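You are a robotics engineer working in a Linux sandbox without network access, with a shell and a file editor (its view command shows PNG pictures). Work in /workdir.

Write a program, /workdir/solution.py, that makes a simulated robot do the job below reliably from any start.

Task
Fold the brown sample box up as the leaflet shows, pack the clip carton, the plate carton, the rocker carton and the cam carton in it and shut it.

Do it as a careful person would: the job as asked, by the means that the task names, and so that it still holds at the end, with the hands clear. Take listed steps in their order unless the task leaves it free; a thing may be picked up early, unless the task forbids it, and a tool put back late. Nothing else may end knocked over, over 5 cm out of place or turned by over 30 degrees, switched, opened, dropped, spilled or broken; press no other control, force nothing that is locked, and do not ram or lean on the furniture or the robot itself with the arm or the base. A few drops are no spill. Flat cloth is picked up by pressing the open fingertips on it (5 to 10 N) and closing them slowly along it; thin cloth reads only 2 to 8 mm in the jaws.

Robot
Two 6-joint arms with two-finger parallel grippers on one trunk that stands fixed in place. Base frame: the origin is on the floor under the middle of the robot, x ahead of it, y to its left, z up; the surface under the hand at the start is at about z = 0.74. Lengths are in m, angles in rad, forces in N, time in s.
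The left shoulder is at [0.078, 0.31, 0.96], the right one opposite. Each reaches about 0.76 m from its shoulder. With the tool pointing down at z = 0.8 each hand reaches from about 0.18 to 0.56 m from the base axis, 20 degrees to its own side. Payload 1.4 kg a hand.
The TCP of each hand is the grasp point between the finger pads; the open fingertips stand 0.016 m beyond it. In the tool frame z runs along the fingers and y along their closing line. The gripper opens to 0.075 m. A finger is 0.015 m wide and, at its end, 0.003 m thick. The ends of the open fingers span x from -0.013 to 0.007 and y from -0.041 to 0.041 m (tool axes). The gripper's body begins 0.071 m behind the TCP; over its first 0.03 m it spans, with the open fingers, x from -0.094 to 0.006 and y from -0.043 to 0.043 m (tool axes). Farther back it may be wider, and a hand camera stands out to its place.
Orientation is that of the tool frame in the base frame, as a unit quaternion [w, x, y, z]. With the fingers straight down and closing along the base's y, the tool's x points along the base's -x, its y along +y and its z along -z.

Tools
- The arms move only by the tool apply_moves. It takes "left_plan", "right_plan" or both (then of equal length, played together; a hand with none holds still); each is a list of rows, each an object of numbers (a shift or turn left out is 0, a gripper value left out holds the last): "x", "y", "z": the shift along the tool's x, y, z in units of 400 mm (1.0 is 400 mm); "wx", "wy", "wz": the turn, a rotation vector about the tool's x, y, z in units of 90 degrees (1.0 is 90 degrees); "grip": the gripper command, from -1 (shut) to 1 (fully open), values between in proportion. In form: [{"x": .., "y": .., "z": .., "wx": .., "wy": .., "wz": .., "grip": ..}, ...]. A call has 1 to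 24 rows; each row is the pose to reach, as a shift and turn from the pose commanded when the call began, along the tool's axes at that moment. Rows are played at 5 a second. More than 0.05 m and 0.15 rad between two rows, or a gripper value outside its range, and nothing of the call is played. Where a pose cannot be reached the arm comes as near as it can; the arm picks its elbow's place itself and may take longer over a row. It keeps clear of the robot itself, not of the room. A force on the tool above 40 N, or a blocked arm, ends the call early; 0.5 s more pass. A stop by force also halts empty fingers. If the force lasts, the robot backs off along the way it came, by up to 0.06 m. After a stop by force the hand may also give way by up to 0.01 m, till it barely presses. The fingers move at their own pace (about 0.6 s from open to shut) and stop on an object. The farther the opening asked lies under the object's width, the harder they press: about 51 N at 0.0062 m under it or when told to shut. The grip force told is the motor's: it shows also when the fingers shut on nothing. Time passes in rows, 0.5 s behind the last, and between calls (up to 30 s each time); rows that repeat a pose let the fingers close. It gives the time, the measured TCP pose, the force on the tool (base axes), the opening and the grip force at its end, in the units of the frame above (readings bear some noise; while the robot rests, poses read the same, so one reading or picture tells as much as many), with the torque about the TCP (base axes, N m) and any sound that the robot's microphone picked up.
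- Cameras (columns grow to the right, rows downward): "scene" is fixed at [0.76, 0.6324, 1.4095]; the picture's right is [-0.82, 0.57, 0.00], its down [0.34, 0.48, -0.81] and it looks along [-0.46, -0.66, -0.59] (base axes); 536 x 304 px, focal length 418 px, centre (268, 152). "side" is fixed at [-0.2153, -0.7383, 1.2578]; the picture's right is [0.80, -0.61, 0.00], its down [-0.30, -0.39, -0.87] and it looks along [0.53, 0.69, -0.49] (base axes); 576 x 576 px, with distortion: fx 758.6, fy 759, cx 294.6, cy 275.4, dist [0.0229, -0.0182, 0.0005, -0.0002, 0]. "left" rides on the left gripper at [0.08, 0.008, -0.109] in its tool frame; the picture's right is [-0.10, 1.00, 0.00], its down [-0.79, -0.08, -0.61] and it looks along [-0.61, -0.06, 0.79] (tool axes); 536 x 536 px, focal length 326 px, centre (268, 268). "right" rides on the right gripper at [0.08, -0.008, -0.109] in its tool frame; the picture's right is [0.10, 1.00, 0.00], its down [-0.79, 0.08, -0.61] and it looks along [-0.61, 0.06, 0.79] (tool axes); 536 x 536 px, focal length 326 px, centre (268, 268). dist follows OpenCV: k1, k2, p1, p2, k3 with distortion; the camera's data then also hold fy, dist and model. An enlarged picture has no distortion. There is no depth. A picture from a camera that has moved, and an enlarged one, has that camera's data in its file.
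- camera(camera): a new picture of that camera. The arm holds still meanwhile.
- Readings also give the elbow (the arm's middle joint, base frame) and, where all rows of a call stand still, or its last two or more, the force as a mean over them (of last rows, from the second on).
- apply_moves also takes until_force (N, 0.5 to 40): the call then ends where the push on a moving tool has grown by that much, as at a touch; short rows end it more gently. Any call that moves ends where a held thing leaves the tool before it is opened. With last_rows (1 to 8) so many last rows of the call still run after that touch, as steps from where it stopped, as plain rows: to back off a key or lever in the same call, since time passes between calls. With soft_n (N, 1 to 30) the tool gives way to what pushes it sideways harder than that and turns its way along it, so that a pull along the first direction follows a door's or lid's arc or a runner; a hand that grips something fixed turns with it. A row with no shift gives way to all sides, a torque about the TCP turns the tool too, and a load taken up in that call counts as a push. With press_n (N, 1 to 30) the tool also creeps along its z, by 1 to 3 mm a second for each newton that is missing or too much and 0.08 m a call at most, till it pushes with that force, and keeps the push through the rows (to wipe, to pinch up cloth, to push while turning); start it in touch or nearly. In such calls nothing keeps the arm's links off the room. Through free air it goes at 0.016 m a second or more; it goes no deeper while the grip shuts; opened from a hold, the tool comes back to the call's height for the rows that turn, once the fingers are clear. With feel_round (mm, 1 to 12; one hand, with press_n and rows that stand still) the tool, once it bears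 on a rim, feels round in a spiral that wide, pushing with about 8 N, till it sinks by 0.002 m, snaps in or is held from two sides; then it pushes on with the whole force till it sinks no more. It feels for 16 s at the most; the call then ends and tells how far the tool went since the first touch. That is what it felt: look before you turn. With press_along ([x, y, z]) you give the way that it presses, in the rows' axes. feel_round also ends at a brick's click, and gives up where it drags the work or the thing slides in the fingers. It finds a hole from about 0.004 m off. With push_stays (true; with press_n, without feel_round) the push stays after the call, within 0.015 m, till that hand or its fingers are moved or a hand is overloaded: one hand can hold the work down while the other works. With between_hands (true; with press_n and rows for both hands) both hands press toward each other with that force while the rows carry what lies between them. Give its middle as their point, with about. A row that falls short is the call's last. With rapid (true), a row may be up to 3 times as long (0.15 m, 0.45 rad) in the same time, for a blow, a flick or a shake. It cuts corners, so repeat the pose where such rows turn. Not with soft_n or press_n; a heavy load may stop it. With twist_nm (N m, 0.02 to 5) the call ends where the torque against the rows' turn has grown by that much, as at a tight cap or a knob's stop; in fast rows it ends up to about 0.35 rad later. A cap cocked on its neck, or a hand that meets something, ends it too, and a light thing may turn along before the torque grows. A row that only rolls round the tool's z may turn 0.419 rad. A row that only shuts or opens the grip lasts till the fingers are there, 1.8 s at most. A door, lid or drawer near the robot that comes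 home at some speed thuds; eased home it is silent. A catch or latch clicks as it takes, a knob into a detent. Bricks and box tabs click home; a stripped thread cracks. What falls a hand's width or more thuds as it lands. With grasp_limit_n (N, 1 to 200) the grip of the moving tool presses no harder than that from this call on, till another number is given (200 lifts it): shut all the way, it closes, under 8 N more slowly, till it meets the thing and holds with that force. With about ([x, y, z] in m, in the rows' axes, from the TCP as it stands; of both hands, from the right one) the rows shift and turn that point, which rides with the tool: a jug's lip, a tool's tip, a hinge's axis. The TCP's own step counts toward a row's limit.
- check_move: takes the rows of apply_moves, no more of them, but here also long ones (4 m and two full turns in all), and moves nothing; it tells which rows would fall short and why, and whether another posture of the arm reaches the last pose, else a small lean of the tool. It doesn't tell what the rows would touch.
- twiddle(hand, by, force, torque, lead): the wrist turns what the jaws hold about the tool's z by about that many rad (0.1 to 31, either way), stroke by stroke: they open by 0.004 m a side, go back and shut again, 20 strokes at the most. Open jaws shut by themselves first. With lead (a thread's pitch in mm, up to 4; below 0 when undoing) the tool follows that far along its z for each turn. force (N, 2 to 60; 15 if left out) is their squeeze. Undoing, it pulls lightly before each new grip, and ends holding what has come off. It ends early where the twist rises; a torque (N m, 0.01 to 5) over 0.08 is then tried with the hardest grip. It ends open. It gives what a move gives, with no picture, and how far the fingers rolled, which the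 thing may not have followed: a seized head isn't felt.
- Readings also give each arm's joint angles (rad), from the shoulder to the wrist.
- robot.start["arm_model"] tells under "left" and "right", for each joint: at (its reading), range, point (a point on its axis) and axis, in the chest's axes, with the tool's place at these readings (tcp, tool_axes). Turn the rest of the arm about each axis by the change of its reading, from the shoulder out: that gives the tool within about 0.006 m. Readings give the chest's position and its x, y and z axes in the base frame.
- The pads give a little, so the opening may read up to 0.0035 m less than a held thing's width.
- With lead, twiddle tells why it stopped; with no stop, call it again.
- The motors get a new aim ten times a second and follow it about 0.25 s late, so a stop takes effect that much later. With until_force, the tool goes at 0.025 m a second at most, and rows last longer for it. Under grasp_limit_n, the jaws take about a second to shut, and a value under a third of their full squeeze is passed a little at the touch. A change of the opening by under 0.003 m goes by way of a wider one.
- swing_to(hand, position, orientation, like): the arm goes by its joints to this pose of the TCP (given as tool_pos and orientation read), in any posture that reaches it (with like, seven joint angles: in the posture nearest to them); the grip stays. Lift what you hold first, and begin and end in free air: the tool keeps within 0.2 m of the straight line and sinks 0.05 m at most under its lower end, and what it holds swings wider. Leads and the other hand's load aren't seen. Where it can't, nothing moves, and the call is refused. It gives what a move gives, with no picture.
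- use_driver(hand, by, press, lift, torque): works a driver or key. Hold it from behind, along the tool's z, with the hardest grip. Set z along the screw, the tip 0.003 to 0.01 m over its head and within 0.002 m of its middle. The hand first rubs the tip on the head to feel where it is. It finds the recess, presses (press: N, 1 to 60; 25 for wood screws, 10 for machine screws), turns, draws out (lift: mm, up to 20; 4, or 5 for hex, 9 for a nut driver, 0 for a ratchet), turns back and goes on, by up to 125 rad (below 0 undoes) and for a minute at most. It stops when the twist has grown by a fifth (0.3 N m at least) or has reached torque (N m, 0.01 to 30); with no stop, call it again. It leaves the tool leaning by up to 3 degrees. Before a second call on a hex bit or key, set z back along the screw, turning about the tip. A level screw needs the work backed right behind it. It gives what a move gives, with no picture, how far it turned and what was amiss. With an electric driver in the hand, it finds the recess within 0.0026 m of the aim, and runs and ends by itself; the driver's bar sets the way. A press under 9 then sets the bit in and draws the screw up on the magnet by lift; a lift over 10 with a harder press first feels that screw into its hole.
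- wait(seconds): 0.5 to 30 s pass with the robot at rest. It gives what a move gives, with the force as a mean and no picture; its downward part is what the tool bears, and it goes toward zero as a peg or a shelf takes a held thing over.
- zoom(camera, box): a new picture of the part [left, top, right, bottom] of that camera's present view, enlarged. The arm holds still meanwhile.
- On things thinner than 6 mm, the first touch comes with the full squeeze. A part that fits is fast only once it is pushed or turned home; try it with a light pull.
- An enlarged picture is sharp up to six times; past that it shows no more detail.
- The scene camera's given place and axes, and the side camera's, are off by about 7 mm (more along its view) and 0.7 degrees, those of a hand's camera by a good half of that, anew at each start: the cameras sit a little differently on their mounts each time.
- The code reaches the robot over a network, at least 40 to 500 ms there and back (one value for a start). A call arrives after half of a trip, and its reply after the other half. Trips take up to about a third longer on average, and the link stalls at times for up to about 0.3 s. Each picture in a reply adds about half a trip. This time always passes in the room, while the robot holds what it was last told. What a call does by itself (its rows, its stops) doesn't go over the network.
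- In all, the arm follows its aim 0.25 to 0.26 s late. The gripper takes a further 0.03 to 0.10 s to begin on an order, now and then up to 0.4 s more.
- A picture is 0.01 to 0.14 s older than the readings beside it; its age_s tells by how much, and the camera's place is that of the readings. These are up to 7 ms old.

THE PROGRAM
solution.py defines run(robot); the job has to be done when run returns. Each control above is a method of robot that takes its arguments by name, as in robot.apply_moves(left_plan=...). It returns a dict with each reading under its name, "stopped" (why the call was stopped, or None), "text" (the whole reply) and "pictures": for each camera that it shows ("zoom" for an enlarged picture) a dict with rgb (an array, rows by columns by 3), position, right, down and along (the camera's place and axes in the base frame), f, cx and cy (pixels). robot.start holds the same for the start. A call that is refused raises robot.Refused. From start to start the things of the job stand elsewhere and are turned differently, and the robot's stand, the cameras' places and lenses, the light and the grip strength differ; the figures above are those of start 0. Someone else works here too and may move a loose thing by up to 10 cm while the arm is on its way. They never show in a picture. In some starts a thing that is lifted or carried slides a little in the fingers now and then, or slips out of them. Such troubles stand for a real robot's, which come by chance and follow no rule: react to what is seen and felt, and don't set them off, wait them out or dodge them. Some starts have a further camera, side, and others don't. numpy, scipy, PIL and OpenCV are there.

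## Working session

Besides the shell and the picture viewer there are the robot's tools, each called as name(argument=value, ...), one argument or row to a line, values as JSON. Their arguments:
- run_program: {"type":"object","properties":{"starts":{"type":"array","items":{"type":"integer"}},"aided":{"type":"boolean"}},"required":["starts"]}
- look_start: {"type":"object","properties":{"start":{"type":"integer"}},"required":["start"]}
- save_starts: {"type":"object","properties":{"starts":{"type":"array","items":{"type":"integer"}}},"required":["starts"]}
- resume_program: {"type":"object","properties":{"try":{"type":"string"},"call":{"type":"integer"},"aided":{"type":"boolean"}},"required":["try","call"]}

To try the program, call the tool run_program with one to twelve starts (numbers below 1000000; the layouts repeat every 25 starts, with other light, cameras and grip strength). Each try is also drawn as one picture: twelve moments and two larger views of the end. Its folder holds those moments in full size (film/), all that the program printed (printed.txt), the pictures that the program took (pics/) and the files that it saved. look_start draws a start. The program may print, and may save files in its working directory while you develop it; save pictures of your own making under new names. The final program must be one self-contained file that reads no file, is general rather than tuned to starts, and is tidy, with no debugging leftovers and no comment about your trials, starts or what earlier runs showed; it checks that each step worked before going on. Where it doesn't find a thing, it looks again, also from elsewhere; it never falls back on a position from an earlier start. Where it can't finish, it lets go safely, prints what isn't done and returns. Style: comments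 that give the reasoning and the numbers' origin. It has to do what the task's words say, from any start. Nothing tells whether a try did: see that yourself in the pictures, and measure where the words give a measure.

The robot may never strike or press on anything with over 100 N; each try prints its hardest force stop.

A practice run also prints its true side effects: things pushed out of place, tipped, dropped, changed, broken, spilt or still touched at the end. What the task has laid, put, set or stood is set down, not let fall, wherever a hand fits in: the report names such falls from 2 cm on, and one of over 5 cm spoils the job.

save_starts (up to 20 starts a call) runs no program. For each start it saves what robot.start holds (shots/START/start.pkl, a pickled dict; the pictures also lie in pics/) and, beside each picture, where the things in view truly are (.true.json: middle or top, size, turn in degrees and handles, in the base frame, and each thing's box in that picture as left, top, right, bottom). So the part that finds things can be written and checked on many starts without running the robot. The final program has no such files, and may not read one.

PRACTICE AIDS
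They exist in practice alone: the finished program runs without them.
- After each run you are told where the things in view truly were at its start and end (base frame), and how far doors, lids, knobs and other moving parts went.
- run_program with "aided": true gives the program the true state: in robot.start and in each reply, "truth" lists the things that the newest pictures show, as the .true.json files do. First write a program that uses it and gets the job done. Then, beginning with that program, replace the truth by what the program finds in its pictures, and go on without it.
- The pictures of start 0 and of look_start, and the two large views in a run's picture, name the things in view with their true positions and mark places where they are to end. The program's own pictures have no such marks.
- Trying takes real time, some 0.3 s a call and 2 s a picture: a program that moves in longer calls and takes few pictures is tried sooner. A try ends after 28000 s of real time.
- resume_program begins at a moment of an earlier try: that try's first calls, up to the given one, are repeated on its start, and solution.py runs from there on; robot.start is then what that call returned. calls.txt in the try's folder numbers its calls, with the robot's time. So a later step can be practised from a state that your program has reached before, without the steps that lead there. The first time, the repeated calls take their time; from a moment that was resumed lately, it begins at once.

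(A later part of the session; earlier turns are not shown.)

View /workdir/v/m.png

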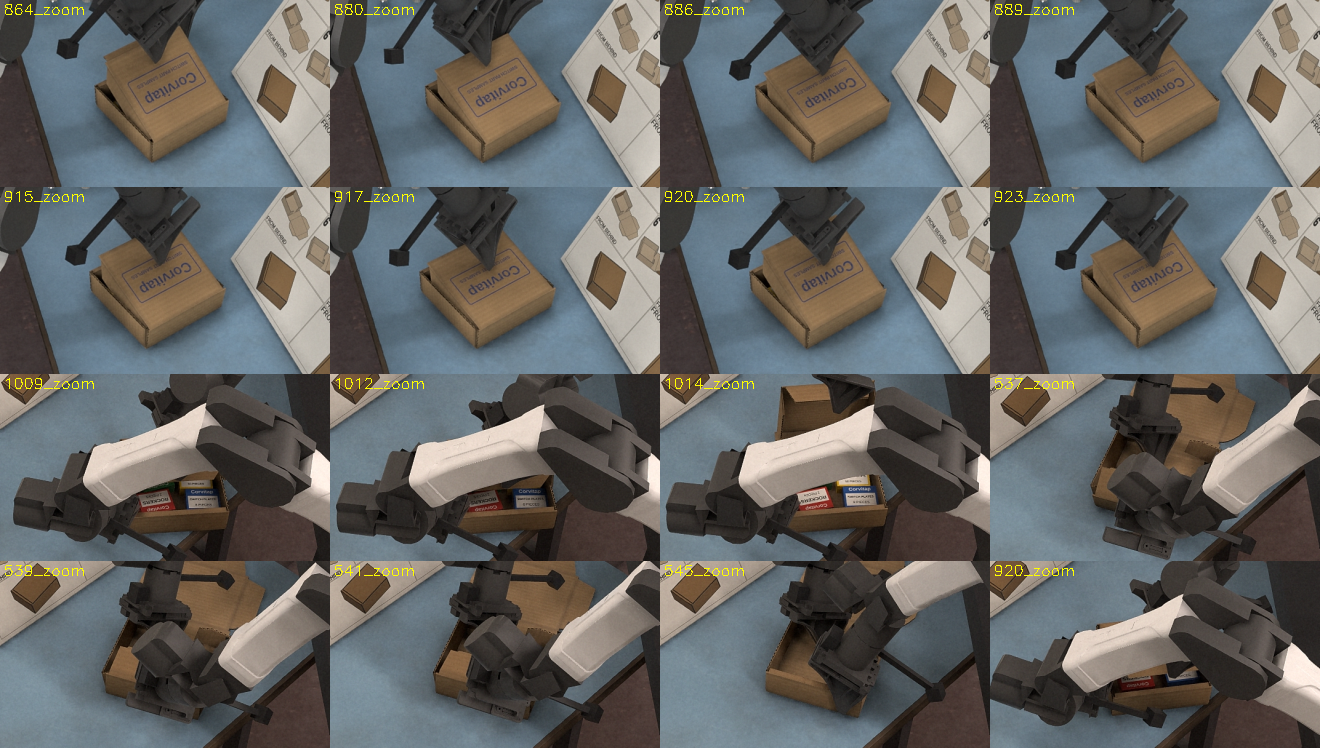

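```bash
cd /workdir && wc -l src/*.py && cat src/70_job.py
```

```text
   111 src/00_head.py
   112 src/10_kin.py
   122 src/20_box.py
   200 src/30_rig.py
   185 src/40_plan.py
   567 src/50_steps.py
   357 src/60_sight.py
   152 src/62_track.py
   232 src/65_scene.py
   445 src/70_job.py
  2483 total
# ---------------------------------------------------------------- doing a step

class Mover:
    """Takes the arms through free air."""

    def __init__(self, robot):
        self.rig, self.scene = Rig(robot), Scene()
        self.arms = self.rig.arms
        self.planner = Planner(self.arms, self.scene)

    def swing(self, side, goal):
        route = self.planner.route(side, goal)
        if route is None:
            raise Setback(f"no clear way for the {side} arm")
        for q in route:
            self.rig.swing(side, q)

    def make_room(self, side, needed):
        """Take an arm aside if it is near these balls of the other one."""
        if between(self.arms[side].balls[None], needed)[0] < 0.04:
            rests = self.planner.rests(side)
            room = np.minimum(between(balls(side, rests, FULL_GAP), needed) - 0.03,
                              self.planner.free_room(side, rests, FULL_GAP))
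            self.swing(side, rests[np.minimum(room, 0.03).argmax()])

    def sweep_of(self, side, frames, keys):
        """The balls of an arm on its way to these keys and at them."""
        q = joints_for(side, np.array([self.arms[side].pose] + [frame @ k.T for frame in frames for k in keys]))
        return balls(side, np.vstack([np.linspace(q[0], q[1], 5)[1:], q[2:]]), FULL_GAP)

    def approach(self, side, frame, first):
        if first.grip < self.arms[side].grip:
            self.rig.set_grip(side, first.grip)
        self.swing(side, self.arms[side].aim(frame, first))
        self.rig.set_grip(side, first.grip)

    def let_go(self):
        """After a stop: take the force off, open the jaws and lift the hands clear of the work."""
        def gently(arm, T, gap):
            with contextlib.suppress(Setback):
                self.rig.play({arm.side: [(T, gap)]}, 12)

        low = [arm for arm in self.arms.values() if arm.pose[2, 3] < TABLE + 0.1]
        for arm in low:
            gently(arm, arm.reading, arm.grip)
        # One arm may bar the other's way up, so each gets several turns.
        for arm, gap in [(arm, FULL_GAP if arm.gap > 6 else 12) for arm in sorted(low, key=lambda arm: -arm.gap)] * 3:
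            if arm.pose[2, 3] < TABLE + 0.1:
                gently(arm, arm.command, gap)
                gently(arm, pose(p=Z * (TABLE + 0.125 - arm.pose[2, 3])) @ arm.command, gap)


class Hands:
    """Both hands at work on one step."""

    FRICTION = 0.45  # of card on this table

    def __init__(self, mover, eyes, step, plan):
        self.mover, self.rig, self.eyes, self.step, self.plan = mover, mover.rig, eyes, step, plan
        self.frame, self.side, self.helper, self.pressing = mover.scene.box, plan.side, OTHER[plan.side], {}
        self.earlier_clicks, self.begun = self.rig.clicks, False

    @property
    def clicked(self):
        return self.rig.clicks > self.earlier_clicks

    def perform(self):
        """Do the step. False if a close look has shown that it must be planned anew."""
        side, way = (self.helper, self.plan.helps[0]) if self.plan.helps else (self.side, self.plan.way)
        self.mover.make_room(OTHER[side], self.mover.sweep_of(side, self.frame @ self.step.moves, [k for _, k in outline_of(way)]))
        self.arrive(side, way)
        if not self.eyes.confirm(side, self.step.name):
            return False
        if self.plan.helps:
            self.put_down(side, way)
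            self.arrive(self.side, self.plan.way)
        self.begun = True
        self.step.run(self)
        if self.pressing:
            self.mover.make_room(self.side, self.sweep(self.helper, self.pressing[self.helper], "above"))
            self.let_up()
        return True

    def sweep(self, side, way, *phases):
        return self.mover.sweep_of(side, [self.frame], [k for phase, k in outline_of(way) if phase in phases or not phases])

    def arrive(self, side, way):
        self.mover.approach(side, self.frame, way.phases["above"][0])

    def go(self, phase, pace=25, **options):
        self.rig.go(self.frame, {self.side: self.plan.way.phases[phase]}, pace, **options)

    def revise(self):
        """Make the keys anew, after the step has changed its numbers."""
        self.plan = self.plan._replace(way=self.step.way(*self.plan.way.style)._replace(style=self.plan.way.style))

    def swing(self, phase):
        self.mover.swing(self.side, self.rig.arms[self.side].aim(self.frame, self.plan.way.phases[phase][-1]))

    def expect_gap(self, least):
        if self.rig.arms[self.side].gap < least:
            raise Setback(f"the {self.step.name} is not in the jaws")

    def miss(self, phase, helping=False):
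        """By how much (mm) the working hand, or the helping one, misses the last key of a phase."""
        side, way = (self.helper, self.pressing[self.helper]) if helping else (self.side, self.plan.way)
        k = way.phases[phase][-1]
        return (apply(inv(self.frame) @ self.rig.arms[side].pose, k.at) - apply(k.T, k.at)) / MM

    def expect_at(self, phase, within, helping=False):
        if np.linalg.norm(self.miss(phase, helping)) > within:
            raise Setback(f"the fingers did not get to their place ({phase})")

    def make_up_for(self, phase):
        """From here on, lead the hand sideways by as much as it trails now."""
        self.frame = self.frame @ pose(p=-np.clip(self.miss(phase), -6, 6) * (MM, MM, 0))

    def put_down(self, side, way):
        self.pressing[side], (above,), (down,) = way, *way.phases.values()
        if down.grip < above.grip:
            self.rig.go(self.frame, {side: [above._replace(T=down.T)]}, 15)
            self.rig.go(self.frame, {side: [raised(down, 0)] * 3}, 6, grasp_limit_n=30)
        else:
            self.rig.go(self.frame, {side: [raised(down, 10)]})
        self.rig.go(self.frame, {side: [raised(down, 0), down._replace(force=down.force / 4), down]}, 6)

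    def press(self, which):
        """The helping hand takes up one of its parts."""
        self.let_up()
        self.arrive(self.helper, self.plan.helps[which])
        self.put_down(self.helper, self.plan.helps[which])

    def let_up(self):
        keys = {side: [raised(down, 0), *[above._replace(T=down.T)] * 4, above]
                for side, way in self.pressing.items() for (above,), (down,) in [way.phases.values()]}
        self.pressing = {}
        if keys:
            self.rig.go(self.frame, keys, 15)

    def dismiss(self, *phases):
        """The helping hand lets go and gets out of the way of these phases."""
        self.let_up()
        self.mover.make_room(self.helper, self.sweep(self.side, self.plan.way, *phases))

    def drag(self):
        self.put_down(self.side, self.plan.way)
        self.take_along({side: way.phases["down"][0] for side, way in self.pressing.items()})
        self.let_up()

    def take_along(self, downs):
        """Keep to these keys while their frame makes the step's move.

        The soft arms trail by centimetres, so they are led by the friction to expect and then by what is still missing.
        """
        def reached(side):
            return apply(inv(self.frame) @ self.rig.arms[side].pose, downs[side].at)

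        def along(side, part):
            k = downs[side]
            pull = -self.FRICTION * k.force[2] * unit(goals[side] - starts[side])
            return k._replace(T=pose(p=leads[side]) @ blend(np.eye(4), move, part) @ k.T, force=k.force + pull)

        move, starts = self.step.moves[-1], {side: reached(side) for side in downs}
        goals, leads = {side: apply(move, start) for side, start in starts.items()}, dict.fromkeys(downs, np.zeros(3))
        for parts in (np.linspace(0, 1, 5), [1], [1], [1]):
            self.rig.go(self.frame, {side: [along(side, part) for part in parts] for side in downs}, 8)
            missing = {side: (goals[side] - reached(side)) * (1, 1, 0) for side in downs}
            if not 0.003 < max(map(np.linalg.norm, missing.values())) < 0.05:
                break
            leads = {side: leads[side] + missing[side] for side in downs}
        self.frame = self.frame @ pose(p=-np.mean(list(missing.values()), 0)) @ move
        self.rig.go(self.frame, {side: [k] for side, k in downs.items()}, 10)


# ---------------------------------------------------------------- where to put things

def effort(box, place):
    """How far it is from one place of the box to another, with a turn counted as the way of the blank's ends."""
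    return np.dot(apart(box, place), (1, 0.2))


class Layout:
    """Finds places on the table for the box and the cartons."""

    BOX_PLACES = np.array([on_table(*place) for place in itertools.product(
        np.arange(0.26, 0.61, 0.02), np.arange(-0.3, 0.25, 0.03), range(-70, 31, 10))])[::2]
    CARTON_SPOTS = np.array([(x, y, TABLE) for x in np.arange(0.24, 0.68, 0.015) for y in np.arange(-0.5, 0.5, 0.015)])

    def __init__(self, planner):
        self.planner, self.scene = planner, planner.scene

    def is_free(self, boxes):
        """Whether the box would lie on the table and clear of all that is to stay as it is."""
        def placed(points):
            return points @ np.swapaxes(boxes[:, :3, :3], 1, 2) + boxes[:, None, :3, 3]

        ground, rim = self.scene.ground, placed(rim_points(np.eye(4), self.scene.folds)[::4])
        clear = np.minimum(ground.distance(rim), block_distance(rim, *BEAM)).min(1) > 0.008
        return clear & (ground.on_table(placed(np.outer((0.06, 0, -0.13), Y))) > (0.03, 0.05, 0.02)).all(1)

    def place_for(self, steps):
        """A place for the box at which the first of these steps can be done, and as many as may be after it."""
        def merit(place, room_of):
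            total, ease = 0, 1
            for step in steps:
                ease = min(ease, np.interp(room_of(step, place), (0, ROOM_NEEDED, 2 * ROOM_NEEDED, ROOM_WANTED), (0, 0.08, 0.8, 1)))
                total += ease
                if ease < 0.1:
                    break
            return total / (1 + effort(self.scene.box, place))

        def alone(step, place):
            rated = [self.planner.rate(step.choice, side, step, place, step.folds, step.keeps_off) for side in SIDES]
            return max([-1, *rated[0].room, *rated[1].room])

        # Planning the helping hand is slow, so it is left for the places that the working hand likes.
        steps = steps[:1] + list({step.name: step for step in steps[1:]}.values())
        places = self.BOX_PLACES[self.is_free(self.BOX_PLACES)]
        hopes, merits = np.array([merit(place, alone) for place in places]), np.zeros(len(places))
        for i in np.argsort(-hopes):
            if hopes[i] <= 1.1 * merits.max() or np.count_nonzero(merits > 0.7) > 20:
                break
            merits[i] = merit(places[i], lambda step, place: self.planner.plan(step, place).room)
        if not merits.any():
            raise Setback(f"the {steps[0].name} is out of reach wherever the box lies")
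        return places[merits.argmax()]

    def planned(self, steps):
        """Those of some steps that can be done, with their plans; the tight ones last."""
        tight = []
        for step in steps:
            plan = self.planner.plan(step, self.scene.box)
            if plan.room > ROOM_NEEDED:
                yield step, plan
            elif plan.room > 0:
                tight.append((step, plan))
        yield from tight

    def slides_toward(self, goal):
        """Slides with their plans that take the box to a goal, or only a part of the way."""
        folds, move = self.scene.folds, inv(self.scene.box) @ goal
        kinds = [Shift] * bool(max(folds["left side"], folds["right side"]) > Shift.STANDING) + [Slide] * (not is_locked(folds))
        return self.planned(kind(folds, blend(np.eye(4), move, part)) for kind in kinds for part in (1, 0.7, 0.5, 0.35, 0.2))

    def zone(self, step, plan, box):
        """Centres and radii of balls that fill the space which a step takes up just above the table."""
        parts = [(plan.side, plan.way)] + [(OTHER[plan.side], way) for way in plan.helps]
        keys = [(side, stacked([k for _, k in outline_of(way)])) for side, way in parts]
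        centres = np.vstack([balls(side, joints_for(side, box @ move @ k.T), k.gap) for side, k in keys for move in step.moves])
        centres, radii = centres.reshape(-1, 3), np.tile(RADII, len(centres))
        if step.name == "box":
            rim = np.vstack([rim_points(box @ blend(*step.moves, part), step.folds)[::3] for part in np.linspace(0.25, 1, 4)])
            centres, radii = np.vstack([centres, rim]), np.r_[radii, np.full(len(rim), 0.008)]
        low = centres[:, 2] - radii < TABLE + 0.03
        return centres[low], radii[low]

    def moves_of(self, name, merit_of):
        """Steps with their plans that take a carton to free spots on the table, the best spots first."""
        scene, spots = self.scene, self.CARTON_SPOTS
        source, others = scene.cartons[name], [(9, 9, 9)] + [T[:3, 3] for other, T in scene.cartons.items() if other != name]
        here, to_box = inv(scene.box) @ source, distance_to(footprint(scene.panels))

        def grip_room(carton):
            return self.planner.plan(Carry(scene.folds, name, carton, carton), scene.box).room

        def room(points):
            return np.minimum.reduce([scene.ground.on_table(points), scene.ground.clearance(points),
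                                      sample(to_box, cells_of(points)), cdist(points, others).min(1) - 0.035])

        def reach(points):
            return np.min([np.linalg.norm((points - base)[..., :2], axis=-1) for base in ARM_BASE.values()], 0)

        spots = spots[room(spots) > 0.045]
        awkward = np.maximum(abs(reach(spots) - 0.35) - 0.1, 0) + 0.1 * np.linalg.norm(spots - source[:3, 3], axis=1)
        merits = merit_of(spots) + np.minimum(room(spots), 0.07) - awkward
        spots = [spots[i] for i in np.argsort(-merits) if np.isfinite(merits[i])]
        spots = spots[:30:3] + spots[30::1 + len(spots) // 30]
        targets = (inv(scene.box) @ on_table(*spot[:2], yaw) for spot in spots for yaw in (0, -45, 45))
        carries = (Carry(scene.folds, name, here, target) for target in targets if grip_room(target) > 2 * ROOM_NEEDED)
        drags = (Drag(scene.folds, name, here, apply(inv(scene.box), spot), scene.box)
                 for spot in sorted(spots, key=lambda spot: np.linalg.norm(spot - source[:3, 3]) + 3 * max(reach(spot), 0.48))
                 if reach(spot) < reach(source[:3, 3]) - 0.03 and room(np.linspace(source[:3, 3], spot, 12)[3:]).min() > 0.025)
        return self.planned(itertools.chain(carries if grip_room(here) > 0 else (), drags))

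    def cleared(self, step, plan):
        """A step with its plan, or first a move for a carton that is in its way; None if there is no room for that."""
        def merit_of(spots):
            room = (cdist(spots[:, :2], centres[:, :2]) - radii).min(1)
            return np.where(room > 0.04, np.minimum(room, 0.12), -np.inf)

        centres, radii = self.zone(step, plan, self.scene.box)
        blocking = [name for name, carton in self.scene.cartons.items()
                    if name not in self.scene.packed and carton_distance(centres, radii, carton).min(initial=1) < 0.003]
        return next((move for name in blocking for move in self.moves_of(name, merit_of)), None) if blocking else (step, plan)

    def tidying(self, name):
        """A move that takes a carton in the box to its slot, if it lies well off that and there is one."""
        scene, carton = self.scene, self.scene.packed[name]
        slot = scene.slots[name]
        if abs(wrap(place_of(carton)[2], 180)) > 15:
            return next(self.planned([Carry(scene.folds, name, carton, slot)]), None)
        if abs(carton - slot)[:2, 3].max() > 0.007:
            return next(self.planned([Drag(scene.folds, name, carton, slot[:3, 3], scene.box)]), None)

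    def packing(self):
        """The next move toward having all the cartons in the box."""
        scene, packed = self.scene, self.scene.packed
        slots = [slot for name, slot in scene.slots.items() if name not in packed]

        def stowing(name, source, box=scene.box):
            steps = [Carry(scene.folds, name, inv(box) @ source, slot) for slot in slots]
            return min(((step, self.planner.plan(step, box)) for step in steps), key=lambda move: move[1].cost)

        def nearness(spots):
            return -np.linalg.norm(spots - scene.box[:3, 3], axis=-1) / 2

        loose = sorted(scene.cartons.keys() - packed.keys(), key=lambda name: -nearness(scene.cartons[name][:3, 3]))
        if not loose:
            raise Setback("not found: " + ", ".join(scene.missing))
        for least in (ROOM_NEEDED, 0):
            for name in loose:
                step, plan = stowing(name, scene.cartons[name])
                if plan.room > least:
                    return step, plan
            for name in loose:
                for step, plan in itertools.islice(self.moves_of(name, nearness), 25):
                    if isinstance(step, Drag) or stowing(name, scene.box @ step.target)[1].room > 2 * ROOM_NEEDED:
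                        return step, plan
        places = sorted(self.BOX_PLACES[self.is_free(self.BOX_PLACES)], key=lambda place: effort(scene.box, place))[10::8]
        for least, place in itertools.product((2 * ROOM_NEEDED, ROOM_NEEDED / 2), places):
            if stowing(loose[0], scene.cartons[loose[0]], place)[1].room > least:
                for move in filter(None, itertools.starmap(self.cleared, self.slides_toward(place))):
                    return move
        raise Setback("out of reach: " + ", ".join(loose))


# ---------------------------------------------------------------- the job

class Job:
    MOST_STEPS, MOST_SETBACKS = 130, 6  # about 55 steps are usual

    def __init__(self, robot):
        self.mover = Mover(robot)
        self.scene, self.planner = self.mover.scene, self.mover.planner
        self.eyes, self.layout = Eyes(self.mover), Layout(self.planner)
        self.place, self.slack, self.tried, self.tidied, self.has_bearings = None, dict(FLAT), [], [], False

    def plan(self, step):
        """A step that has to be repeated is done in another way than before, if a good one is left."""
        for name, index in self.tried:
            step.choice.dislike[index if name == step.name else []] += 0.006
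        return self.planner.plan(step, self.scene.box)

    def options(self, steps):
        """Ways to get on with the first of these steps: on the spot, or after sliding the box."""
        here = self.plan(steps[0])
        if here.room > ROOM_NEEDED:
            yield steps[0], here
        if self.place is None or self.planner.plan(steps[0], self.place).room < ROOM_NEEDED:
            self.place = self.layout.place_for(steps)
        if effort(self.scene.box, self.place) > 0.01 or here.room < 0:
            yield from self.layout.slides_toward(self.place)
        if here.room > 0:
            yield steps[0], here

    def choose(self, steps):
        if isinstance(steps[0], Shut):
            for name in self.scene.packed:
                if self.tidied.count(name) < 4 and (move := self.layout.tidying(name)):
                    self.tidied.append(name)
                    return move
            for name in self.scene.missing:
                self.eyes.search_for(name)
            if len(self.scene.packed) < len(CARTON_COLOURS):
                return self.layout.packing()
        for step, plan in self.options(steps):
            if move := self.layout.cleared(step, plan):
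                return move
        raise Setback(f"there is no room to work on the {steps[0].name}")

    def attempt(self, step, plan):
        """Do a step, and see what has come of it."""
        scene, hands, done = self.scene, Hands(self.mover, self.eyes, step, plan), False
        try:
            if not hands.perform():
                return
            done = True
        except Setback as setback:
            print(f"Setback at the {step.name}: {setback}")
            self.mover.let_go()
        guesses = []
        if step.name in scene.cartons:
            places = [scene.cartons[step.name], scene.box @ step.target]
            scene.cartons[step.name] = places[done]
            self.eyes.look_at_carton(step.name, places[not done], blend(*places, 0.5))
        elif hands.begun:
            guesses.append(numbers_of(scene.box, scene.folds))
            scene.folds.update(step.result)
            scene.move_box(scene.box @ step.moves[-1])
            if step.sprung:
                # Until a look tells better, the arms keep clear of where the card would have sprung to.
                guesses.append(numbers_of(scene.box, scene.folds))
                scene.folds.update(step.sprung)
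        if step.name in PANELS and not self.eyes.alarmed:
            self.slack[step.name] = min(self.slack[step.name] + 1.5 * step.final, 9)
            if not (done and isinstance(step, Pinch)):
                self.tried += [(step.name, i) for i, way in enumerate(step.choice.ways) if way is plan.way]
        if step.name not in CARTON_COLOURS or not done:
            self.eyes.look_at_box(guesses, list(step.result) if hands.begun else [])
            for name in scene.packed if scene.folds["back wall"] < 35 else ():
                self.eyes.look_at_carton(name)

    def work(self):
        if self.has_bearings:
            self.eyes.look_at_box([], loose(self.scene.folds))
        else:
            self.eyes.get_bearings()
            self.has_bearings = True
        for _ in range(self.MOST_STEPS):
            if steps := agenda(self.scene.folds, self.slack):
                self.attempt(*self.choose(steps))

    def finish(self):
        """Take the hands away, and tell what is left undone."""
        self.mover.let_go()
        for side in SIDES:
            with contextlib.suppress(Setback):
                self.mover.swing(side, self.planner.rests(side)[4])
        left = [f"the {name} is not packed" for name in CARTON_COLOURS if name not in self.scene.packed]
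        left += dict.fromkeys(f"the {step.name} is not folded home" for step in agenda(self.scene.folds, self.slack))
        print("Not done: " + "; ".join(left) if left else "The box is folded, packed and shut.")


def run(robot):
    job = Job(robot)
    try:
        for _ in range(Job.MOST_SETBACKS):
            try:
                job.work()
                break
            except Setback as setback:
                print(f"Setback: {setback}")
                job.mover.let_go()
    finally:
        job.finish()
```

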